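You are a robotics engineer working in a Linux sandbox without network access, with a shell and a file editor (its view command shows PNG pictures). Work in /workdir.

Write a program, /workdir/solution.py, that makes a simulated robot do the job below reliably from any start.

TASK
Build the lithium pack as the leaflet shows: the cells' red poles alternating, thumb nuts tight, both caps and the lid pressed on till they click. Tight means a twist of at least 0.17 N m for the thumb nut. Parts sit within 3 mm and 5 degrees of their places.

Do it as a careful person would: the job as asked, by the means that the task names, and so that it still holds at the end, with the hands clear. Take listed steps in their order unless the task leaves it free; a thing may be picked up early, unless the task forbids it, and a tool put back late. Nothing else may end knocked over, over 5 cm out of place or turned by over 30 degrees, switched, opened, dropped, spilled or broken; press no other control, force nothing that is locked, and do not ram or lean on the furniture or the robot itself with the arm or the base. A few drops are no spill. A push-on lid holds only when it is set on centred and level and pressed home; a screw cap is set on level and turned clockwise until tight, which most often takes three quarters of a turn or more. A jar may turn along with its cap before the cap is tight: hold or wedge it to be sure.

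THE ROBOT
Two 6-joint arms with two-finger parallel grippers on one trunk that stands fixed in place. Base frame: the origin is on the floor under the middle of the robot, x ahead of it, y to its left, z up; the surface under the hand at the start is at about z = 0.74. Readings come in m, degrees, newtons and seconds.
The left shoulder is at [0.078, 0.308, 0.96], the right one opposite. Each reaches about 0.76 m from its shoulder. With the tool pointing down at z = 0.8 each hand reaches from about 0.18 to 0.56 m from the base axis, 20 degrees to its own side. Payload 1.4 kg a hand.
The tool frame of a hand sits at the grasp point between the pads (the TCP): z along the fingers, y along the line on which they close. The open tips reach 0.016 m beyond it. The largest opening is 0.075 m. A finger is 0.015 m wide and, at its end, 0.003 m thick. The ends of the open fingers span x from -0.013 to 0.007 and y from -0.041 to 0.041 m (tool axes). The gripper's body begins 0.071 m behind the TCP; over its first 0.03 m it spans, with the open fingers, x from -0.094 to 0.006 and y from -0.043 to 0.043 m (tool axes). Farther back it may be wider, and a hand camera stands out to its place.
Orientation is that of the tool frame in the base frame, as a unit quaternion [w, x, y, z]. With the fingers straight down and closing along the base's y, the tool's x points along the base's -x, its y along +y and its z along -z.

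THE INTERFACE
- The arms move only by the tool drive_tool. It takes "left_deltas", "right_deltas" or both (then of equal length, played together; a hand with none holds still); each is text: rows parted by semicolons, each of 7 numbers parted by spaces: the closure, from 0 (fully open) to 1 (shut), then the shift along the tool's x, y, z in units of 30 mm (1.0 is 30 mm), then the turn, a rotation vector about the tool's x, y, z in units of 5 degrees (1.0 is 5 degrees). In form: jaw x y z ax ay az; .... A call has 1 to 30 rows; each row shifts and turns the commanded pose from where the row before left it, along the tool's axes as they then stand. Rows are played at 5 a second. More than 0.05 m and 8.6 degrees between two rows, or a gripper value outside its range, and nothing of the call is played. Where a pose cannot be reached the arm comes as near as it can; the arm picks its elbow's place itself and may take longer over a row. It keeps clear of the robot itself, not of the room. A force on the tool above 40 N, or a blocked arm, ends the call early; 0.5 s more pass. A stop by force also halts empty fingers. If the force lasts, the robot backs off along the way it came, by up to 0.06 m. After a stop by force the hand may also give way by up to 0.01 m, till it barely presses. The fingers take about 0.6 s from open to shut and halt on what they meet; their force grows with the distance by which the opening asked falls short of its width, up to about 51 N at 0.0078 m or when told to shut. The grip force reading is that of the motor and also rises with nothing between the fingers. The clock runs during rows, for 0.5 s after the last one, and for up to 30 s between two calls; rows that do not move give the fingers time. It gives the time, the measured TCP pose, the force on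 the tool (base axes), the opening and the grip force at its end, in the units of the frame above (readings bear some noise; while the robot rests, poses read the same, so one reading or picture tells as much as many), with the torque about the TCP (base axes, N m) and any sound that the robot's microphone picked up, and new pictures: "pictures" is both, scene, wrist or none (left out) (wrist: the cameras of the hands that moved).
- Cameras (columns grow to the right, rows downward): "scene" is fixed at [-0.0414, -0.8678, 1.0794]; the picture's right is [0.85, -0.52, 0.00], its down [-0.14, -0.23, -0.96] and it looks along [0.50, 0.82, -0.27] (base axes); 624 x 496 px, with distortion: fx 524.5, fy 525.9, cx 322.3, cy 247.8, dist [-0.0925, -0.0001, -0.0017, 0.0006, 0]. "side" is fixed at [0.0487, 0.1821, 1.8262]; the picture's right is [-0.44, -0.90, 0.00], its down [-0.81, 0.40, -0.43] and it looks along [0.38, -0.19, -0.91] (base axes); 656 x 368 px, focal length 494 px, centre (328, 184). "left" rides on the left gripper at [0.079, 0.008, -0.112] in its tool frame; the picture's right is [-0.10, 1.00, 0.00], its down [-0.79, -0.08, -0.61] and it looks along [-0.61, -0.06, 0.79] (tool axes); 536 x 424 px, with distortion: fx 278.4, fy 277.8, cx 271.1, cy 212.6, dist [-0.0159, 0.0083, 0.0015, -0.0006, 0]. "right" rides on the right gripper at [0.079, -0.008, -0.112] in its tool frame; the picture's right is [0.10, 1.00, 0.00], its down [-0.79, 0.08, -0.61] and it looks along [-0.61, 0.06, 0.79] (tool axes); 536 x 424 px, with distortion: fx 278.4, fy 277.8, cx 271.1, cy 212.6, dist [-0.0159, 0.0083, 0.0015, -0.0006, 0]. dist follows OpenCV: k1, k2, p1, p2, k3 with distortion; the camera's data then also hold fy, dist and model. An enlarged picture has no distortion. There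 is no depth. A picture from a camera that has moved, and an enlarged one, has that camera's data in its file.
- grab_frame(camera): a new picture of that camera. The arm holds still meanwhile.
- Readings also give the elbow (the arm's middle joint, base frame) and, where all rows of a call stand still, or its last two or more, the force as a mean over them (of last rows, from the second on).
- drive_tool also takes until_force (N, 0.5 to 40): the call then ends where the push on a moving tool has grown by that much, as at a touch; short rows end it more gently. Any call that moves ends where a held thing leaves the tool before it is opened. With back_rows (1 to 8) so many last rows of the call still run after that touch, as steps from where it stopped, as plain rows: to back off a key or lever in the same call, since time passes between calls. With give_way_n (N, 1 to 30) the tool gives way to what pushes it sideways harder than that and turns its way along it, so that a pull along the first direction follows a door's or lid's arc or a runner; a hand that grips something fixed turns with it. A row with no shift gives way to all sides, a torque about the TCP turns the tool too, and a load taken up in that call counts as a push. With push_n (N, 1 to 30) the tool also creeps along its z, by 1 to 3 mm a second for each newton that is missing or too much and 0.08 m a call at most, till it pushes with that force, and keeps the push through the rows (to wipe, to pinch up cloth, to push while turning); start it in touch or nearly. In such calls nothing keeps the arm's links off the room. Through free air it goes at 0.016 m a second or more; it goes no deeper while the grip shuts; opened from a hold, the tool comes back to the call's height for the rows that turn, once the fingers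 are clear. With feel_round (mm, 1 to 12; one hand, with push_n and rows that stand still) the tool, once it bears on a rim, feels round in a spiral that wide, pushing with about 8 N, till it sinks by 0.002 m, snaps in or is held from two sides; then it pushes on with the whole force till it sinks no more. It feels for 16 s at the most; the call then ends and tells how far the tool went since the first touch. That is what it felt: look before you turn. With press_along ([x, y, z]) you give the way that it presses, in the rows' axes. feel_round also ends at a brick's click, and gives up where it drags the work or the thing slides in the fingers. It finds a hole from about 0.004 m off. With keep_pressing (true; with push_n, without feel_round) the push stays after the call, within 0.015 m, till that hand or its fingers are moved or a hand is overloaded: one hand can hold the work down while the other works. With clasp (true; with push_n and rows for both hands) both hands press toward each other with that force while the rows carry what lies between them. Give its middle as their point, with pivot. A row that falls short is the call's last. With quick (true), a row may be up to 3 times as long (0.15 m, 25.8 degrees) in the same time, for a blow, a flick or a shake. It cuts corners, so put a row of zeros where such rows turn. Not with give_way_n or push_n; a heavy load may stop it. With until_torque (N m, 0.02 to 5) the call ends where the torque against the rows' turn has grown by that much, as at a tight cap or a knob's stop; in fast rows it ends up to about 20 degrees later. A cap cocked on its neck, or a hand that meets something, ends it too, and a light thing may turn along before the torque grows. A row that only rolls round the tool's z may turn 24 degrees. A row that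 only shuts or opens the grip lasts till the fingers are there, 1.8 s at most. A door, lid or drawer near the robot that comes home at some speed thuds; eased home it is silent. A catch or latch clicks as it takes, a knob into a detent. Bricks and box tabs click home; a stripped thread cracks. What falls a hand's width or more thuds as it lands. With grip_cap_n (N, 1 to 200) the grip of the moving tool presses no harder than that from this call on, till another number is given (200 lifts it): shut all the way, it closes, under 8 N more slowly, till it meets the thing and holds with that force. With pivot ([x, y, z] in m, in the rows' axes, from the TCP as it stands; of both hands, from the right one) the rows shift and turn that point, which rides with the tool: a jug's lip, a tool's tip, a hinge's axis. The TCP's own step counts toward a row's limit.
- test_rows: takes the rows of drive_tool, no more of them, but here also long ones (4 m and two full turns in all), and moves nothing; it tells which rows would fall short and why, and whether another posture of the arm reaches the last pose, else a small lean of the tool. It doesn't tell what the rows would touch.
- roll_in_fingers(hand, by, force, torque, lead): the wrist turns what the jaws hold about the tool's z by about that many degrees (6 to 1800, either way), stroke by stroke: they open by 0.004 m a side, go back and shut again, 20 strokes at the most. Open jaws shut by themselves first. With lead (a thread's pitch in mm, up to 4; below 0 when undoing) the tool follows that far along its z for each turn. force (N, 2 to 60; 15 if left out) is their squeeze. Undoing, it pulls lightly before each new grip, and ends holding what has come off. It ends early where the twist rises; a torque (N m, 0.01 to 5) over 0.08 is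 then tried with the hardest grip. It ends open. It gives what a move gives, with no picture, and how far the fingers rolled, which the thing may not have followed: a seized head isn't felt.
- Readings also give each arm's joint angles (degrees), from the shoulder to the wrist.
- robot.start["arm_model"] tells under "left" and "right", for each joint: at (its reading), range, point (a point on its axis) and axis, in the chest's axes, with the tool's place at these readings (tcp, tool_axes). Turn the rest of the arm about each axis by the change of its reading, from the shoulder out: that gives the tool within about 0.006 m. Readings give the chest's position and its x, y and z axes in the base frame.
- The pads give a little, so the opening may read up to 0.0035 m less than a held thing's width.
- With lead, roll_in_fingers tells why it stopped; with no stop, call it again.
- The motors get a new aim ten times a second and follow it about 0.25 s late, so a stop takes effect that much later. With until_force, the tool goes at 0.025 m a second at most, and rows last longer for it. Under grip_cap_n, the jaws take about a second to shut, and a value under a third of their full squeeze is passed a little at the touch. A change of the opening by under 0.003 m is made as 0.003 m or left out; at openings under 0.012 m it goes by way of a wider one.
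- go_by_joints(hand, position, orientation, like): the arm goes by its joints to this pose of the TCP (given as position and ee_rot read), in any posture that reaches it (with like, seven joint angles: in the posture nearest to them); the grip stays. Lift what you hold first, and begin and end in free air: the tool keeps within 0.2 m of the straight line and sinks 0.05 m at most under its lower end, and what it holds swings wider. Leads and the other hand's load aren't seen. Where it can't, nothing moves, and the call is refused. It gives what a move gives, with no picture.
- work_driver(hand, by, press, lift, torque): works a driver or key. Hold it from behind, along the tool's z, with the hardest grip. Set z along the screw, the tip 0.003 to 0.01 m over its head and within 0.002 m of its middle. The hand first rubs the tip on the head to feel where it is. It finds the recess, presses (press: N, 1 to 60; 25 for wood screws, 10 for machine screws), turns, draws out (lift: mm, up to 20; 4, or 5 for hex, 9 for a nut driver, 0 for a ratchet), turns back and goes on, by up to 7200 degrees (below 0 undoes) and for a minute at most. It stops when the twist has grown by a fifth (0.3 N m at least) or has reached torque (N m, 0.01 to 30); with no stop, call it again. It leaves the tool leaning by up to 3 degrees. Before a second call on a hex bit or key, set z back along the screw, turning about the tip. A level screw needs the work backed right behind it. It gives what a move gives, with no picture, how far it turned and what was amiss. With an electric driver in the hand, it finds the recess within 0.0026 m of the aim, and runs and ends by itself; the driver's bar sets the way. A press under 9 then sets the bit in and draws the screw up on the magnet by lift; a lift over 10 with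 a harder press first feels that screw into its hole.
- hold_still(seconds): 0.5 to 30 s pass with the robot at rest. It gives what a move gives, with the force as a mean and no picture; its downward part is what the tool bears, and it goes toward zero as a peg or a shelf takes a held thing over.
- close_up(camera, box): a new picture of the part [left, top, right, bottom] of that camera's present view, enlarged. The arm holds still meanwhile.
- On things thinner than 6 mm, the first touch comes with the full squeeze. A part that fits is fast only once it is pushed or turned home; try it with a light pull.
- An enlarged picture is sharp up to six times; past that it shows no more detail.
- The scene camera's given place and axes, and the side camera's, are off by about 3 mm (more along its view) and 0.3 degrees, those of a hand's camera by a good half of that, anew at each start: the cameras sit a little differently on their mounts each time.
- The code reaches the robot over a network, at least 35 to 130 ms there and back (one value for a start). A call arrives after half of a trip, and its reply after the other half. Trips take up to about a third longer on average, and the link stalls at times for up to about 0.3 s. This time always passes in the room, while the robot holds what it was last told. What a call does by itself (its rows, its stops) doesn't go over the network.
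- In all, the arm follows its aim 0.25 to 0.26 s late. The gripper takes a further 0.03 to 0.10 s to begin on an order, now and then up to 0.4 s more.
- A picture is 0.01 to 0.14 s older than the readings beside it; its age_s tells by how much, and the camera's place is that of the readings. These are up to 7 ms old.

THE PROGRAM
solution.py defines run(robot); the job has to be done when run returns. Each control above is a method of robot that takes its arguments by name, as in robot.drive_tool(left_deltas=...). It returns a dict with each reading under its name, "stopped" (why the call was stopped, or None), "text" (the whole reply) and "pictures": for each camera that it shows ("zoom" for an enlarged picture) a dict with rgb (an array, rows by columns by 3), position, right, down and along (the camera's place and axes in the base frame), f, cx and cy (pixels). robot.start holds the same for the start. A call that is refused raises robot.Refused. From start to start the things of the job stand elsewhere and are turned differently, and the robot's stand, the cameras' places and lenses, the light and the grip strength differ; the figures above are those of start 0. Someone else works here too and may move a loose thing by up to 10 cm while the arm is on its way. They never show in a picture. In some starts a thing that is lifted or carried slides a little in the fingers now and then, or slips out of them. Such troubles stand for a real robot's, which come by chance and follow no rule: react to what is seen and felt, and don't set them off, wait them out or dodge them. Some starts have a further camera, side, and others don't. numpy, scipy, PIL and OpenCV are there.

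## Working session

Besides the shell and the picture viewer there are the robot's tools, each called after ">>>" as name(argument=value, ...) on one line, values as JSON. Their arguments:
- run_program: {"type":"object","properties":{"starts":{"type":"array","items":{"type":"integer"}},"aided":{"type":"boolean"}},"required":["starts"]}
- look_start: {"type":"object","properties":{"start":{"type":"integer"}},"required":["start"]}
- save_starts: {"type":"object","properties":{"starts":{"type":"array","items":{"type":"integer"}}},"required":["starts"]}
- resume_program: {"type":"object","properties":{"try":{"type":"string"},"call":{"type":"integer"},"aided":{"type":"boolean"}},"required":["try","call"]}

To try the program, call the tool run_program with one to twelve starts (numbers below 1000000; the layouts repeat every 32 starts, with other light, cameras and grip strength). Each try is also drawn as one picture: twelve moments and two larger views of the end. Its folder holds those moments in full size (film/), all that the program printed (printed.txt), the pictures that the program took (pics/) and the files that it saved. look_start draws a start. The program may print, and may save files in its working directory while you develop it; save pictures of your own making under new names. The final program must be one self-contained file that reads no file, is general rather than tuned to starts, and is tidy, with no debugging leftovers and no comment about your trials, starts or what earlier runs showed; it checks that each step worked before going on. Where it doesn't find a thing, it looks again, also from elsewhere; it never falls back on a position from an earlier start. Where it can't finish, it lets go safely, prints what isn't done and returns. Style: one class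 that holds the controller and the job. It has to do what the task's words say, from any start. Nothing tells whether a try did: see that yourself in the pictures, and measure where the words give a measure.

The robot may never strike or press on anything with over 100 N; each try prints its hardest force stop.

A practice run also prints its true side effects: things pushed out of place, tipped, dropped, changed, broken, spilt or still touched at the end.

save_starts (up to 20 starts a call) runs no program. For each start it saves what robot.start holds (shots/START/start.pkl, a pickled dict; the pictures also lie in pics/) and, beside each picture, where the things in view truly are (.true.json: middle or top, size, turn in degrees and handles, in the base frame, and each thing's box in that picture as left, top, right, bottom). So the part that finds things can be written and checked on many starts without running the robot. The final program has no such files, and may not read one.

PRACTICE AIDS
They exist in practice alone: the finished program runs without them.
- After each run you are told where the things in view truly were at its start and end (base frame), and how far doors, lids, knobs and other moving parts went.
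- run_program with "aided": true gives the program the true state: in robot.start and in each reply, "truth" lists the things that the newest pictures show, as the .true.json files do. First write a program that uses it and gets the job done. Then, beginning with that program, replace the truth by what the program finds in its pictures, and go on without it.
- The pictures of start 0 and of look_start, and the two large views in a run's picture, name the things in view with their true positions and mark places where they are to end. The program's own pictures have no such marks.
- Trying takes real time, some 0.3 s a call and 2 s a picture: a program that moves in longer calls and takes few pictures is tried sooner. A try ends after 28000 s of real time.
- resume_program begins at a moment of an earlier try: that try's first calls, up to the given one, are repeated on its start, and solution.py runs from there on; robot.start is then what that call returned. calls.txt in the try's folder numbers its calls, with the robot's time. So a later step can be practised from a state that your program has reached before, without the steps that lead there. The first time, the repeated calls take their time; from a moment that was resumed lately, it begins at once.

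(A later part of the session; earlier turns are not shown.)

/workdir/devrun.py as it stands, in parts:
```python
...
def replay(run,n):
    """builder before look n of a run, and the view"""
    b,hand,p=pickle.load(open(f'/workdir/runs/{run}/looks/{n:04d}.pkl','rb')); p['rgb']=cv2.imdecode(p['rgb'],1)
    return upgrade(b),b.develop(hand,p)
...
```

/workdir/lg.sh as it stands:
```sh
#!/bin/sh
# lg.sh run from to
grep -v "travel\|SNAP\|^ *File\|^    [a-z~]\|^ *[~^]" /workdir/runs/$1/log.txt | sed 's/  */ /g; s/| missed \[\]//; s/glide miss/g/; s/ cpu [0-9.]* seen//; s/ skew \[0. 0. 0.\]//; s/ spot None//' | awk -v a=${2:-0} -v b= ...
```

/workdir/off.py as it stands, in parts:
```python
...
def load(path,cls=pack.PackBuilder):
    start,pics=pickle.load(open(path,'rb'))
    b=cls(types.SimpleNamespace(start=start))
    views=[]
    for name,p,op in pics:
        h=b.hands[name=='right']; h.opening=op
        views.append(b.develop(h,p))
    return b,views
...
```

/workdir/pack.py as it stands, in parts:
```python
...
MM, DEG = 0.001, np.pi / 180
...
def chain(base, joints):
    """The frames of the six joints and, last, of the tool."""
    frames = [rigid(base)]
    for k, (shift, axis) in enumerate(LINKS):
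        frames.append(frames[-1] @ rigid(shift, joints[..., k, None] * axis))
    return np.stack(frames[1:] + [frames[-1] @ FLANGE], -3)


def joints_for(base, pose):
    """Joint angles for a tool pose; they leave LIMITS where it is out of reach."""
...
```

```bash
cd /workdir; ./lg.sh 036_start31 1118 1140 230;  ./lg.sh 036_start31 1175 1215 200; cat > t86.py <<'E'
import devrun,sys
from devrun import *
for n in (1139,1145,1151,1173):
    b,v=replay('036_start31',n); h=b.hands[1]
    print(n,'joints',h.joints/DEG,'wanted',h.wanted/DEG,'trim',h.trim/DEG,'aim',joints_for(h.base,h.aim)/DEG)
E
python3 t86.py
```

```text
1118 1653.9 look right blackcap20 redcap19 nut18 nut17 nut16 nut15 nut14 nut13 bar12 bar11 bar10 spacer9 cell5 cell4 cell3 cell2 case0  in hand [-1.5 -0.1 2.2 0. 0.1 0. ]
1119 1655.9 g [0.5 1. 5.6] [0.2 0.2 0.1] F [3.6 9.4 2.2] z 111.8
1119 1655.9 LANDED black cap [ 0.9 -0.7 1.6] tilt 0.4 in
1120 1656.6 g [0.2 1.1 4.5] [0.1 0.2 0.2] F [-1. 0.4 0.3] z 111.7
1120 1656.6 fasten right black cap at (75, -25)
1120 1656.6 bear right -8
1121 1658.7 ! drive_tool {} None ['heard: snap']
1121 1658.7 release right case 0
1121 1658.7 bear right 0
1123 1661.4 jaws 32.0 -> 32.2 0.0
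1123 1661.4 withdraw right black cap 20
1124 1662.8 g [-3. -3.2 -2.5] [-0.4 -0.1 -0.2] F [1.5 2.9 0. ] z 162.1
1125 1662.8 look right blackcap20 redcap19 nut18 nut17 nut16 nut15 nut14 nut13 bar12 bar11 bar10 spacer9 cell5 cell4 cell3 cell2 case0  
1125 1662.8 INSPECT black cap at (75, -25) [0.3 0.3 0.8 0.1] True True
1125 1662.8 fill lid at (0, 0)
1125 1662.8 take [right lid 6 tilt 52 g5 cost 20.7 spot [0.587, -0.377]]
1126 1665.1 jaws 28.4 -> 28.3 0.0
1131 1676.7 look right lid6  
1131 1676.7 line_up right lid 6 0.0015
1132 1677.9 g [-6.9 -0.3 -3.7] [ 0.8 -0.1 -1.1] F [-10.1 -3.1 -0.9] z 127.8
1133 1678.7 g [-4.2 -0.3 -3.9] [ 0.5 -0.3 -0.8] F [1.2 0.7 1.4] z 127.6
1134 1679.5 g [-1.3 0. -3.5] [0.4 0.1 0.1] F [-11.9 -2.5 -0.2] z 127.9
1135 1680.2 g [-2.3 -0.4 -8.9] [ 0.5 0.3 -1.2] F [8.4 2.8 0.3] z 122.6
1136 1681.2 g [-4.5 -0.9 -9.7] [ 1.1 0.2 -0.9] F [13.1 3.1 -0.7] z 121.8
1139 1682.2 look right lid6  
1140 1683.3 g [-4.1 -1.3 -0.3] [ 0.5 0.1 -0.4] F [-11. -2.3 -1.3] z 131.2
1175 1715.7 g [-1.1 -0.6 -0.1] [0.1 0.1 0.1] F [-9.5 -1.7 0.1] z 130.8
1176 1715.7 look right lid6  
1177 1717.0 g [-1.4 -0.9 -1.2] [ 0.2 -0.2 -0. ] F [12.4 2.9 -0.4] z 102.8
1177 1717.0 line_up right lid 6 0.0012
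1178 1717.7 g [0.1 0.4 2.2] [-0.1 -0.3 0.3] F [-10. -3.1 -0.4] z 106.2
1179 1717.7 look right lid6  
1180 1718.6 g [-0.4 0.7 -1.4] [-0.1 -0.3 -0.3] F [0.8 0.5 1.2] z 102.5
1181 1718.6 look right lid6  
1182 1719.7 jaws 0.0 -> 13.6 55.0
1182 1719.7 lift right 0.033
1183 1721.3 g [ 0.1 1.4 -1.6] [-0.1 0.2 -0. ] F [-7.6 -2.3 -3. ] z 31.5
1184 1721.3 look right lid6  in hand [-1.3 0. -0.7 -0. 0.3 0. ]
1184 1721.3 set_down [right lid 6 tilt 52 g5 cost 20.2 spot [0.574, -0.361]] False
1187 1730.2 look right redcap19 nut16 nut15 bar12 lid6 cell5 cell4 cell3 cell2 rack1 case0  in hand [-1.3 -0. -0.7 -0. 0.3 0. ]
1188 1731.6 g [ 2.2 -2.7 1.4] [ 0.6 0.2 -0.4] F [ 0.6 0.1 -0.8] z 7.4
1189 1732.4 g [-1.1 0.6 -1.4] [-0.1 0.2 0.3] F [-0.8 -0.2 -1. ] z 4.6
1190 1733.5 g [1.1 0.1 3.7] [0.1 0.1 0.1] F [-5.9 2.2 1.9] z -0.3
1190 1733.5 release right 
1190 1733.5 bear right 0
1192 1735.3 jaws 28.4 -> 28.7 0.0
1192 1735.3 withdraw right lid 6
1193 1736.6 g [-0.4 0.2 -4.1] [-0.1 0. 0.4] F [ 5.8 -2.9 -1.3] z 131.9
1194 1736.6 look right redcap19 nut16 nut15 bar12 lid6 cell5 cell4 cell3 cell2 rack1 case0  
1194 1736.6 fill lid at (0, 0)
1194 1736.6 take [right lid 6 tilt 30 g3 cost 6.2]
1195 1737.7 jaws 28.4 -> 28.7 0.1
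1197 1739.1 look right redcap19 nut16 nut14 bar12 bar11 lid6 cell5 cell4 cell3 cell2 rack1 case0  
1197 1739.1 line_up right lid 6 0.0015
1198 1740.4 g [-0.7 0. -1.7] [-0.2 0. 0.1] F [ 1.6 -1.3 1.2] z 131.6
1199 1740.4 look right redcap19 nut16 nut14 bar12 bar11 lid6 cell5 cell4 cell3 cell2 rack1 case0  
1200 1741.8 g [ 0.5 -0.4 2.2] [ 0.2 -0.2 -0. ] F [ 4.3 -1.7 0.5] z 108.5
1200 1741.8 line_up right lid 6 0.0012
1201 1741.8 look right redcap19 nut16 nut14 bar12 bar11 lid6 cell4 cell3 cell2 rack1 case0  
1202 1743.2 jaws 0.0 -> 13.6 55.2
1202 1743.2 lift right 0.033
1203 1744.7 g [ 0.9 1.6 -1.2] [-0. -0.1 0.1] F [-4.6 0.9 -3.1] z 31.0
1204 1744.7 look right blackcap20 redcap19 nut18 nut16 bar12 bar11 lid6 cell5 cell4 cell3 cell2 rack1 case0  in hand [-0.6 -0. 0.9 -0. -0.4 0. ]
1204 1744.7 insert [right lid 6 tilt 30 g3 cost 6.2] lid at (0, 0)
1206 1752.0 look right blackcap20 nut18 nut17 nut14 nut13 bar11 bar10 lid6 cell5 cell3 case0 | missed ['rack 1'] in hand [-0.6 -0. 1. -0. -0.3 0. ]
1206 1752.0 line_up right case 0+lid 6 0.0006 
1207 1754.7 g [-1.4 -2.2 -4.4] [-0.2 0.4 0.3] F [ 2.3 1.1 -1.2] z 70.1
1208 1755.4 g [-1.1 -1.4 -2.9] [-0.2 0.2 0. ] F [-6.9 -4.7 -4.4] z 71.6
1209 1756.2 g [-0.1 -0.3 0.9] [-0. 0.1 -0. ] F [-0.6 -1.4 -2.4] z 75.4
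1210 1756.2 look right blackcap20 nut18 nut17 nut16 nut15 nut14 nut13 bar12 bar11 bar10 lid6 cell5 cell4 cell3 rack1  in hand [-0.6 -0. 1. 0. -0.2 0. ]
1211 1757.4 g [-0.4 0.8 1. ] [-0. 0. -0.1] F [-1.2 -0.3 -2.3] z 75.5
1212 1758.2 g [-0.2 0.7 1.1] [ 0. 0. -0.1] F [-0.1 0.2 -2. ] z 75.6
1213 1759.0 g [-0.1 0.7 0.8] [ 0.1 -0. -0.1] F [5.7 4.7 0.5] z 75.3
1214 1759.7 g [-0.2 0.5 0.3] [ 0. 0.1 -0.1] F [ 1.4 1.6 -0.8] z 74.8
1215 1759.7 look right blackcap20 nut18 nut17 nut16 nut15 nut14 nut13 bar12 bar11 bar10 lid6 cell5 cell4 cell3 case0 | missed ['rack 1'] in hand [-0.6 -0. 1.1 0. -0.2 0.1]
1139 joints [  4.3  66.7 -56.2 -21.2 -53.4 -83.6] wanted [  4.3  65.7 -56.  -21.8 -53.4 -83.1] trim [-0.   2.1 -2.5  2.5 -0.1 -0.7] aim [  4.3  67.8 -58.5 -19.3 -53.5 -83.8]
1145 joints [  4.6  67.2 -56.4 -21.  -53.3 -83.5] wanted [  4.6  67.3 -59.2 -20.1 -53.4 -83.3] trim [ 0.1  2.5 -2.5  2.5 -0.4 -0.7] aim [  4.7  69.8 -61.7 -17.6 -53.8 -83.9]
1151 joints [  4.6  67.8 -57.2 -20.8 -53.6 -83. ] wanted [  4.6  67.8 -60.4 -19.5 -53.4 -83.3] trim [ 0.1  2.5 -2.5  2.5 -0.2 -0.6] aim [  4.7  70.3 -62.9 -17.  -53.7 -84. ]
1173 joints [  4.2  59.8 -48.1 -23.6 -53.5 -82.9] wanted [  4.2  59.3 -47.9 -23.7 -53.5 -83.1] trim [0. 0. 0. 0. 0. 0.] aim [  4.2  59.3 -47.9 -23.7 -53.5 -83.1]
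```

```bash
cd /workdir; ls runs | tr '\n' ' '; du -sh runs; df -h . | tail -1; cat > t87.py <<'E'
import devrun,sys,glob,pickle
from devrun import *
rows=[]
for f in sorted(glob.glob('runs/03[5-8]_start*/looks/*.pkl')):
    try: b,h,p=pickle.load(open(f,'rb'))
    except Exception as e: continue
    a=joints_for(h.base,h.aim)/DEG
    if a[2]<-45:
        d=(chain(h.base,h.joints)[6]-h.aim)[:3,3]/MM
        rows.append((f[5:16]+':'+f[-8:-4],a[2],h.joints[2]/DEG,h.wanted[2]/DEG,d,h.held.kind if h.held else '',getattr(h,'adrift',0)))
for r in rows: print(r[0],'aim %.1f is %.1f wanted %.1f'%r[1:4],*r[4:])
E
time python3 t87.py
```

```text
002_start0 003_start0 004_start12 004_start14 004_start2 005_start0 006_start14 006_start2 006_start4 007_start14 008_start14 008_start46 009_start0 009_start1 010_start2 010_start3 010_start4 010_start5 010_start6 010_start7 010_start8 011_start10 011_start11 011_start12 011_start13 011_start14 011_start15 011_start9 012_start10 012_start11 012_start4 013_start4 014_start4 015_start4 016_start4 017_start4 018_start4 019_start4 020_start4 021_start0 021_start1 021_start2 021_start3 022_start2 022_start5 022_start6 023_start2 024_start0 024_start1 024_start2 024_start3 024_start4 024_start5 024_start6 024_start7 025_start2 026_start2 027_start2 028_start10 028_start11 028_start12 028_start13 028_start14 028_start15 028_start8 028_start9 029_start11 030_start11 031_start11 032_start32 032_start33 032_start34 032_start35 032_start36 032_start37 032_start38 032_start39 033_start11 034_start11 035_start16 035_start17 035_start18 035_start19 035_start20 035_start21 035_start22 035_start23 036_start24 036_start25 036_start26 036_start27 036_start28 036_start29 036_start30 036_start31 037_start29 038_start30 15G	runs
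/dev/vda        252G   17G   65G  21% /
035_start16:0235 aim -52.1 is -50.6 wanted -50.8 [-11.7   2.4 -26. ] cell False
035_start16:0321 aim -49.1 is -45.8 wanted -47.5 [-11.   15.9 -38.4] cell False
035_start16:0328 aim -47.7 is -46.8 wanted -47.7 [-1.3  0.6 -6.6]  False
035_start18:0085 aim -54.6 is -53.8 wanted -54.6 [0.2 2.1 1.3]  False
035_start18:0151 aim -49.7 is -51.1 wanted -49.7 [1.8 1.4 1.2]  False
035_start18:0161 aim -46.3 is -46.3 wanted -46.9 [-0.8  3.1 -4.3] spacer False
035_start18:0192 aim -49.6 is -51.9 wanted -49.6 [ 0.4 -0.9  1.1]  False
035_start18:0210 aim -45.3 is -44.8 wanted -46.8 [-0.7  2.6 -5.1] spacer False
035_start18:0542 aim -49.6 is -49.4 wanted -49.6 [ 1.9  2.4 -0.9]  False
035_start18:0543 aim -49.6 is -49.5 wanted -49.6 [ 1.9  2.1 -1.2]  False
035_start18:0856 aim -51.7 is -51.1 wanted -51.7 [0.5 0.9 2.7]  False
035_start18:0858 aim -48.2 is -48.0 wanted -47.6 [0.2 0.6 1.8]  False
035_start18:0863 aim -49.3 is -49.2 wanted -48.8 [ 0.2  1.2 -1.6] spacer False
035_start18:1226 aim -48.7 is -48.2 wanted -48.7 [1.3 2.1 0. ]  False
035_start18:1227 aim -48.7 is -48.9 wanted -48.7 [ 2.7  2.8 -0.1]  False
035_start18:1598 aim -49.3 is -48.2 wanted -49.3 [2.1 3.5 0.3]  False
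035_start18:1599 aim -49.3 is -49.3 wanted -49.3 [3.7 3.7 0.5]  False
035_start19:0266 aim -47.2 is -44.7 wanted -45.8 [ -7.6   6.2 -22.2] cell False
035_start19:0600 aim -45.6 is -46.7 wanted -46.4 [1.5 0.3 4.4]  False
035_start19:0606 aim -46.9 is -45.8 wanted -46.6 [ 1.3 -1.5  2.9]  False
035_start19:0612 aim -46.1 is -47.3 wanted -46.5 [ 2.  -0.2  5.7]  False
035_start19:0618 aim -46.5 is -46.4 wanted -46.4 [ 1.7 -1.1  3.5]  False
035_start19:0624 aim -47.3 is -46.5 wanted -46.8 [ 1.  -2.1  2.1]  False
035_start19:0629 aim -47.2 is -46.8 wanted -46.8 [ 0.4 -0.9  3.2]  False
035_start19:0634 aim -47.5 is -46.9 wanted -47.0 [ 0.8 -1.6  1.7]  False
035_start19:0789 aim -46.1 is -45.1 wanted -45.7 [-0.6 -1.   2.4]  False
035_start19:0793 aim -45.5 is -46.1 wanted -45.2 [0.7 0.5 1.1]  False
035_start19:0800 aim -46.5 is -46.1 wanted -45.9 [ 0.8 -2.  -2.2]  False
035_start19:0805 aim -46.5 is -47.1 wanted -45.8 [ 0.8 -0.8  1.9]  False
035_start19:0811 aim -45.6 is -45.8 wanted -45.8 [-0.1 -0.6 -0.1]  False
035_start19:0818 aim -46.6 is -46.8 wanted -46.4 [ 0.6 -2.2  0.6]  False
035_start19:0824 aim -46.4 is -46.2 wanted -46.3 [ 0.7 -1.3  0.4]  False
035_start19:0830 aim -46.0 is -46.1 wanted -46.3 [ 1.4 -1.7  2.3]  False
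035_start19:0836 aim -47.3 is -46.1 wanted -46.8 [ 0.3 -2.6  1.4]  False
035_start19:0841 aim -47.2 is -46.5 wanted -46.7 [ 1.  -2.4  2.8]  False
035_start19:0846 aim -47.1 is -47.3 wanted -46.6 [ 0.3 -1.3  1.2]  False
035_start19:0862 aim -51.1 is -49.5 wanted -51.1 [-5.1 -0.2 -3.3]  False
035_start19:0865 aim -48.6 is -48.8 wanted -48.6 [-1.2  2.9 -1.1]  False
035_start19:0868 aim -48.7 is -49.2 wanted -48.7 [-1.8  3.9 -1.4]  False
035_start19:0875 aim -46.9 is -46.5 wanted -47.0 [ 0.4 -0.9 -0.5]  False
035_start19:0878 aim -47.4 is -46.5 wanted -47.0 [ 0.3 -1.2  0.1]  False
035_start19:0880 aim -48.3 is -47.8 wanted -47.1 [-0.1 -1.3  0. ]  False
035_start19:0883 aim -50.8 is -49.5 wanted -49.5 [-3.1 -2.7 -9.2] nut False
035_start19:1011 aim -48.9 is -47.9 wanted -48.9 [-1.1 -0.2  1.4]  False
035_start19:1014 aim -45.4 is -44.8 wanted -44.6 [-1.7  0.   4.1]  False
035_start19:1019 aim -47.1 is -46.3 wanted -45.9 [ -8.9   3.1 -20.6] lid False
035_start20:0072 aim -50.1 is -50.2 wanted -50.1 [-0.1  3.2  2.1]  False
035_start20:0074 aim -45.5 is -46.0 wanted -45.6 [0.6 0.9 3. ]  False
035_start20:0079 aim -46.6 is -46.5 wanted -46.6 [-2.2  0.9 -5.6] spacer False
035_start20:0149 aim -55.9 is -55.6 wanted -55.9 [-1.6  1.4  2.1]  False
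035_start20:0152 aim -51.4 is -51.7 wanted -51.2 [0.2 1.4 0.7]  False
035_start20:0157 aim -45.9 is -46.7 wanted -46.4 [-1.   2.6 -4.7]  False
035_start20:0160 aim -52.1 is -53.0 wanted -52.6 [-0.7  2.5 -5. ] spacer False
035_start20:0392 aim -50.2 is -52.3 wanted -50.2 [ 1.8 -1.4  4. ]  False
035_start20:0395 aim -45.8 is -46.9 wanted -47.5 [ 2.7 -1.3  3.5]  False
035_start20:0403 aim -46.7 is -48.6 wanted -47.9 [ 1.9  2.5 -6. ] bar False
035_start21:0638 aim -45.6 is -48.0 wanted -45.6 [2.1 1.3 5. ]  False
035_start21:0649 aim -45.2 is -43.9 wanted -44.2 [-4.3  0.8 -6.2] nut False
035_start21:0971 aim -49.3 is -50.3 wanted -49.3 [ 0.6 -0.4  4.7]  False
035_start21:0974 aim -46.5 is -45.0 wanted -46.1 [-2.1  0.5 -5.4]  False
035_start21:0980 aim -47.6 is -45.7 wanted -46.7 [-10.1   3.3 -29.2] lid False
035_start22:0115 aim -46.3 is -46.7 wanted -46.3 [ 0.2 -2.   0.8]  False
035_start22:0962 aim -48.6 is -48.6 wanted -48.6 [ 0.9 -0.8  3.9]  False
035_start22:0964 aim -45.9 is -47.5 wanted -46.2 [ 1.9 -0.4  3.6]  False
035_start22:0971 aim -46.7 is -46.5 wanted -46.9 [-1.8 -1.7 -5.9] nut False
035_start22:1331 aim -51.5 is -50.9 wanted -51.5 [-0.9 -0.7  0.1]  False
035_start22:1332 aim -51.5 is -51.1 wanted -51.5 [-0.1 -0.7  0.2]  False
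035_start22:1335 aim -51.6 is -51.7 wanted -51.6 [-0.5 -1.   0.5]  False
035_start22:1336 aim -51.6 is -52.0 wanted -51.6 [ 0.2 -0.9  0.8]  False
035_start22:1353 aim -47.0 is -47.2 wanted -47.0 [-0.1 -0.3  1.4]  False
035_start22:1414 aim -55.8 is -56.2 wanted -55.8 [19.8  5.5  0.8]  True
035_start22:1440 aim -48.8 is -48.3 wanted -48.8 [ 0.3 -1.7 -0.3]  False
035_start23:0037 aim -48.3 is -48.2 wanted -48.3 [ 1.6 -0.6  2.5]  False
035_start23:0094 aim -47.0 is -46.9 wanted -47.0 [-0.6 -1.4  1.9]  False
036_start24:0282 aim -54.8 is -57.7 wanted -53.6 [ -5.1   2.3 -18.2] cell False
036_start24:0715 aim -46.9 is -47.1 wanted -46.9 [-0.2 -0.4  2.3]  False
036_start24:0720 aim -47.0 is -47.2 wanted -47.0 [0.4 0.3 1.8]  False
036_start24:0726 aim -47.3 is -48.9 wanted -46.9 [-0.3  1.7  1.3]  False
036_start24:0732 aim -46.9 is -47.3 wanted -47.2 [-0.3  0.3 -0.1]  False
036_start24:1037 aim -45.5 is -47.1 wanted -45.5 [1.3 1.6 3. ]  False
036_start25:0247 aim -51.4 is -52.1 wanted -51.4 [ 0.3 -0.7 -3.5]  False
036_start25:0249 aim -47.4 is -48.3 wanted -47.2 [-0.1 -0.  -1.4]  False
036_start25:0255 aim -49.1 is -48.4 wanted -48.4 [ -7.6   4.  -29. ] cell False
036_start25:0324 aim -50.9 is -52.2 wanted -50.9 [1.1 1.8 3. ]  False
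036_start25:0326 aim -47.4 is -48.2 wanted -48.5 [0.9 1.6 2.8]  False
036_start25:0331 aim -50.0 is -49.1 wanted -49.3 [-15.5  -0.8 -55.1] cell False
036_start26:0157 aim -46.6 is -45.9 wanted -46.6 [-1.9 -2.3 -0.7]  False
036_start26:1037 aim -49.0 is -47.3 wanted -49.0 [-1.7  1.2 -4.1]  False
036_start26:1045 aim -46.4 is -46.0 wanted -45.4 [-2.6 -0.6 -6.5] lid False
036_start27:0356 aim -45.2 is -43.7 wanted -44.1 [-0.  -0.6  7.1]  False
036_start27:0361 aim -45.3 is -44.3 wanted -43.9 [-0.1 -1.4  4.3]  False
036_start27:0367 aim -45.2 is -44.1 wanted -43.8 [-2.  -0.5  0.6]  False
036_start27:0370 aim -45.7 is -45.4 wanted -44.2 [-4.  -0.  -5.3] bar False
036_start27:0371 aim -45.7 is -44.9 wanted -44.2 [-4.5  0.4 -5.7] bar False
036_start27:1078 aim -55.0 is -53.4 wanted -55.0 [ 1.4  2.8 -0.4]  False
036_start27:1082 aim -49.7 is -47.3 wanted -48.3 [ 1.7  3.7 -5.8]  False
036_start27:1088 aim -51.0 is -47.2 wanted -50.2 [ -1.    8.4 -16.2] lid False
036_start28:0496 aim -47.7 is -47.6 wanted -47.4 [ 1.8 -1.1  0.1]  False
036_start28:0501 aim -47.0 is -46.4 wanted -46.7 [ 1.7 -1.   1.1]  False
036_start28:0507 aim -46.8 is -46.8 wanted -46.6 [ 2.1 -0.4 -1.1]  False
036_start28:0513 aim -47.1 is -46.7 wanted -46.5 [ 1.3 -0.5  0.8]  False
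036_start28:0518 aim -47.1 is -47.4 wanted -46.5 [2.2 0.1 0. ]  False
036_start28:0524 aim -48.6 is -48.3 wanted -47.8 [ 1.5 -1.3 -1.3]  False
036_start28:0529 aim -48.6 is -48.9 wanted -47.8 [ 1.3 -0.1  0.6]  False
036_start28:0535 aim -48.1 is -47.6 wanted -47.7 [ 2.3 -1.2 -0.1]  False
036_start28:0540 aim -48.1 is -47.9 wanted -47.7 [ 1.8 -0.8  0.3]  False
036_start28:0545 aim -48.0 is -47.8 wanted -47.6 [ 1.6 -0.7 -0.7]  False
036_start28:0551 aim -47.6 is -47.2 wanted -47.5 [ 1.9 -0.9  0.6]  False
036_start28:0556 aim -47.6 is -48.0 wanted -47.5 [2.  0.1 1. ]  False
036_start28:0561 aim -47.5 is -48.1 wanted -47.3 [2.5 0.  0.7]  False
036_start29:0125 aim -50.8 is -52.8 wanted -50.8 [ 1.1 -1.1  1.8]  False
036_start29:0127 aim -46.1 is -48.5 wanted -47.8 [ 1.5 -0.5  1.5]  False
036_start29:0132 aim -46.9 is -46.6 wanted -48.5 [-2.2 -0.8 -9.9] spacer False
036_start29:0403 aim -45.0 is -44.5 wanted -45.0 [-1.   2.  -0.6]  False
036_start29:0404 aim -45.0 is -44.3 wanted -45.0 [-1.5  2.7 -0.2]  False
036_start29:0407 aim -45.0 is -44.8 wanted -45.0 [-0.9  1.8  1.1]  False
036_start29:0408 aim -45.0 is -44.7 wanted -45.0 [-1.2  2.4  1.6]  False
036_start29:0415 aim -45.1 is -45.9 wanted -45.1 [1.1 3.5 2.2]  False
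036_start29:0416 aim -45.1 is -45.8 wanted -45.1 [0.6 4.2 2.7]  False
036_start29:0419 aim -45.1 is -45.9 wanted -45.1 [0.7 2.6 2. ]  False
036_start29:0420 aim -45.1 is -45.9 wanted -45.1 [0.1 3.3 2.6]  False
036_start29:0427 aim -45.1 is -44.8 wanted -45.1 [-0.   3.3  3.4]  False
036_start29:0428 aim -45.1 is -44.5 wanted -45.1 [-0.6  3.8  3.6]  False
036_start30:0164 aim -50.9 is -51.0 wanted -50.9 [-0.2  0.2 -1.2] spacer False
036_start30:0171 aim -52.5 is -53.1 wanted -52.5 [ 1.2 -1.1  2.5]  False
036_start30:0175 aim -56.1 is -55.3 wanted -56.1 [ 1.8 -1.8  2.3]  False
036_start30:0177 aim -52.5 is -52.6 wanted -51.7 [ 0.7 -3.1 -1.3]  False
036_start30:0182 aim -50.9 is -50.7 wanted -51.3 [-0.1 -0.9 -2.5]  False
036_start30:0184 aim -46.1 is -46.5 wanted -46.4 [-0.  -1.6 -0. ]  False
036_start30:0187 aim -52.1 is -50.5 wanted -52.5 [-0.8 -0.6 -1.3] spacer False
036_start30:0235 aim -45.6 is -45.4 wanted -45.6 [ 0.2 -2.  -6.8]  False
036_start30:0280 aim -46.0 is -46.6 wanted -46.0 [ 0.5 -0.6 -1.5]  False
036_start30:0782 aim -45.4 is -44.5 wanted -45.4 [-1.2 -0.2 -1.1]  False
036_start30:0922 aim -56.4 is -56.2 wanted -56.4 [1.9 2.7 1.5]  False
036_start30:0924 aim -56.4 is -56.4 wanted -56.4 [0.8 2.9 0.8]  False
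036_start30:0927 aim -51.1 is -50.4 wanted -51.5 [-0.1  2.6 -3.9]  False
036_start30:0930 aim -46.1 is -46.4 wanted -46.6 [ 0.7  0.2 -0.1]  False
036_start30:0933 aim -52.6 is -52.6 wanted -52.7 [ -2.2   2.4 -12. ] lid False
036_start31:0099 aim -46.6 is -48.3 wanted -46.6 [ 1.  -1.5  3.7]  False
036_start31:0679 aim -45.9 is -47.1 wanted -45.9 [-1.7  6.   2.3]  False
036_start31:0681 aim -45.9 is -46.2 wanted -45.9 [-3.5  6.   0.3]  False
036_start31:0687 aim -48.5 is -49.0 wanted -48.5 [-1.3  9.7  6. ]  False
036_start31:0689 aim -48.5 is -48.5 wanted -49.6 [-1.8  9.7  4.9]  False
036_start31:0691 aim -46.9 is -46.6 wanted -48.1 [-1.8 10.5  5.4]  False
036_start31:0694 aim -49.6 is -48.7 wanted -50.7 [-4.   8.9 -1. ] nut False
036_start31:0823 aim -47.9 is -48.1 wanted -47.9 [0.5 0.2 1.8]  False
036_start31:0827 aim -45.4 is -46.2 wanted -45.6 [ 1.   1.  -2.3]  False
036_start31:0833 aim -46.3 is -45.7 wanted -46.5 [-2.7  1.6 -6.3] nut False
036_start31:0947 aim -46.8 is -47.3 wanted -46.8 [0.2 1.3 2.4]  False
036_start31:1106 aim -45.4 is -43.0 wanted -45.4 [-2.5 -3.  -1.7] black cap False
036_start31:1129 aim -56.0 is -49.4 wanted -56.0 [-1.5 -0.2  1.1]  False
036_start31:1131 aim -56.0 is -49.7 wanted -56.0 [-2.8 -0.1  1.6]  False
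036_start31:1137 aim -58.5 is -55.4 wanted -56.0 [-0.7  1.6 -1.8]  False
036_start31:1139 aim -58.5 is -56.2 wanted -56.0 [ 0.5  0.3 -1. ]  False
036_start31:1145 aim -61.7 is -56.4 wanted -59.2 [-1.4  0.1 -1.6]  False
036_start31:1151 aim -62.9 is -57.2 wanted -60.4 [-1.4 -0.5 -3.1]  False
036_start31:1171 aim -47.9 is -47.7 wanted -47.9 [-0.9 -0.1 -4. ]  False
036_start31:1173 aim -47.9 is -48.1 wanted -47.9 [ 0.1 -0.  -2.7]  False
036_start31:1176 aim -48.4 is -48.6 wanted -49.3 [-0.2 -1.4  1. ]  False
036_start31:1184 aim -49.7 is -49.8 wanted -50.2 [-1.9  1.8 -8.9] lid False
037_start29:0430 aim -46.3 is -45.0 wanted -46.3 [-2.5  0.9  1.8]  False
038_start30:0948 aim -50.1 is -49.6 wanted -50.1 [ 0.5 -1.   2.1]  False
038_start30:0963 aim -61.0 is -61.8 wanted -61.0 [ 23.5 -11.3   0.6]  True
038_start30:0965 aim -61.0 is -61.6 wanted -61.0 [ 25.8 -10.4   1.9]  True
real	0m5.929s
user	0m2.548s
sys	0m1.975s
```

```bash
cd /workdir; ./lg.sh 037_start29 376 410 220; cat t83.py; cat t45.py; cat t70.py
```

```text
 376 541.8 fill cell at (75, 0)
 376 541.8 take [right cell 5 tilt 60 g71 cost 45.4 spot [0.502, -0.053]]
 377 543.5 jaws 64.0 -> 64.0 0.1
 379 545.3 look right cell5  
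 379 545.3 line_up right cell 5 0.0015
 380 546.7 g [ 2.3 -0.4 4.1] [ 0.4 -0.2 -0. ] F [4.8 0.5 0.8] z 155.0
 381 547.5 g [-0.6 -1.4 -5. ] [ 0.5 0.5 -0. ] F [ 3.1 0.5 -0.6] z 145.9
 382 548.4 g [-0.2 0.3 -4.3] [-0. 0.2 -0.1] F [ 7.1 2.1 -1.8] z 146.6
 383 549.2 g [-0.4 0.1 -3. ] [ 0. 0.2 -0.1] F [ 1.7 0.9 -1.5] z 147.9
 384 550.1 g [0.7 0.8 1.2] [-0. -0.1 -0. ] F [ 9.6 3.3 -0.1] z 152.1
 385 550.1 look right cell5  
 386 551.7 g [1.4 1. 8.4] [-0.2 -0.7 0.1] F [-1.3 -1.1 2.4] z 126.4
 386 551.7 line_up right cell 5 0.0012
 387 552.5 g [-0.2 0.7 -0.2] [-0.1 0.2 0. ] F [-3.5 -0.8 -0.2] z 117.8
 388 552.5 look right cell5  
 389 554.2 jaws 0.0 -> 54.9 50.0
 389 554.2 lift right 0.039
 390 557.7 ! drive_tool {} stopped in row 12 (right hand): the arm was blocked []
 390 557.7 TROUBLE stopped in row 12 (right hand): the arm was blocked; the commanded pose is now the measured one
 390 557.7 recover
 390 557.7 empty right
 391 558.7 set_down [right cell 5 tilt 60 g71 cost 15.7 spot [0.565, -0.198]] True
 391 558.7 anchor right
 394 563.8 look right cell5 rack1  in hand [ 1.3 0.1 0.3 -0. 0.4 0.4]
 395 565.2 g [-3.3 1.1 -1.6] [-0.2 0.3 0.6] F [ 0.1 0.4 -3.7] z 4.4
 396 566.0 g [-0.8 -0.5 -0.7] [ 0. 0.1 -0.2] F [ 1.6 -0.3 -3.2] z 5.3
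 397 567.2 g [ 1.6 -0.6 2.5] [ 0.2 -0.3 -0.3] F [ 0. -0.3 -3.4] z -1.5
 397 567.2 release right 
 397 567.2 bear right 0
 399 570.0 jaws 64.0 -> 63.8 0.0
 399 570.0 withdraw right cell 5
 400 571.5 g [ 0. 1.2 -3.9] [0. 0.4 0.1] F [ 5. 0.3 -2.8] z 153.6
 401 571.5 look right cell5 rack1  
 401 571.5 forget cell 5
 401 571.5 search cell 5
 401 571.5 look_at 
 403 575.4 jaws 75.0 -> 74.9 0.0
 405 575.4 forget cell 5
 405 575.4 look right nut18 nut17 nut16 nut14 bar12 bar11 cell5  
 405 575.4 fill cell at (75, 0)
 405 575.4 take [left cell 5 tilt 60 g21 cost 30.9 spot [0.546, 0.345]]
 407 582.2 jaws 44.0 -> 43.9 0.1
 410 589.8 look left blackcap20 nut17 nut16 bar12 lid6 cell5  
 410 589.8 line_up left cell 5 0.0015
from off import *
from devrun import *
np.set_printoptions(precision=3)
b=upgrade(pickle.load(open('runs/036_start29/state_376.pkl','rb')))
c=b.things[5]; seat=[s for s in b.seats if not s.done][0]
t0=time.process_time(); print(brief(b.plan(seat)),time.process_time()-t0)
h=b.hands[1]
for t in b.things: t.known=False
for kind in ('cell','spacer','bar','nut','red cap','lid'):
    t=b.of_kind(kind)[0]; t.parent=None
    print(kind)
    for r in (0.56,0.6,0.63,0.66,0.68,0.70,0.72,0.74,0.76):
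        row=''
        for yaw in range(0,91,7):
            t.pose=planar(h.base[0]+r,h.base[1],TABLE+0.008*(kind=='spacer'),yaw*DEG)
            costs,skew=b.takes(t); m=np.min(costs)
            row+='  . ' if np.isinf(m) else '%3.0f%s'%(m,'s' if twist(skew).any() else 'h' if GRIPS[kind].hanging[costs[1].min(0).argmin()] else ' ')
        print('  ',r,row)
"""re-run the survey of a dev run offline; count sightings"""
from off import *
import devrun
from devrun import replay, overlay
from multiprocessing import Pool
def survey(run):
    ns=sorted(int(f[:4]) for f in os.listdir(f'runs/{run}/looks'))[:12]
    b,_=replay(run,ns[0]); devrun.upgrade(b); views=[]
    for n in ns:
        b2,v=replay(run,n); v.hand=b.hands[v.hand.name=='right']; views.append(v)
    b.make_out(views); return b,views
def one(run):
    b,views=survey(run)
    for v in views: v.seen=[]; b.study(v)
    return run+' '+' '.join(f"{t.name.replace(' ','')}:{sum(t in v.seen for v in views)}" for t in b.things if sum(t in v.seen for v in views)<3)
if __name__=='__main__':
    with Pool(2) as pool:
        for r in pool.imap(one,sys.argv[1:]): print(r,flush=True)
"""regression: replay looks with the current code against src_v4"""
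from off import *
import devrun,time,collections
from devrun import replay, U
from multiprocessing import Pool
def one(run):
    out=[]; stats=collections.Counter(); t0=time.process_time()
    lines=[l for l in open(f'runs/{run}/log.txt') if len(l.split())>2 and l.split()[2]=='look']
    for l in lines[::int(os.environ.get('STEP',3))]:
        n=int(l.split()[0]); old=set(l.split('seen')[1].split('|')[0].split()); oldmiss=l.split('missed')[1].split(']')[0]
        try: b,v=replay(run,n)
        except FileNotFoundError: continue
        if v.lens[0]>400: continue
        before={t.name:(t.known,t.pose.copy()) for t in b.things}
        orp=b.register_pack; b.register_pack=lambda v:(out.append(f"{run} {n} REGISTER_PACK"),orp(v)); b.study(v); new={t.name.replace(' ','') for t in v.seen}; stats['looks']+=1; stats['seen']+=len(new); stats['oldseen']+=len(old)
        miss=[t.name for t in b.things if (t.misses or not t.known) and f"'{t.name}'" not in oldmiss]
        moved=[(t.name,twist(inv(before[t.name][1])@t.pose)/U) for t in v.seen if before[t.name][0] and norm((t.pose-before[t.name][1])[:3,3])>2.5*MM]
        if miss or moved: out.append(f'{run} {n} newly missed {miss} moved {moved}')
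    return '\n'.join(out+[f'{run} {dict(stats)} cpu/look {(time.process_time()-t0)/stats["looks"]:.2f}'])
if __name__=='__main__':
    with Pool(2) as pool:
        for r in pool.imap(one,sys.argv[1:]): print(r,flush=True)
```

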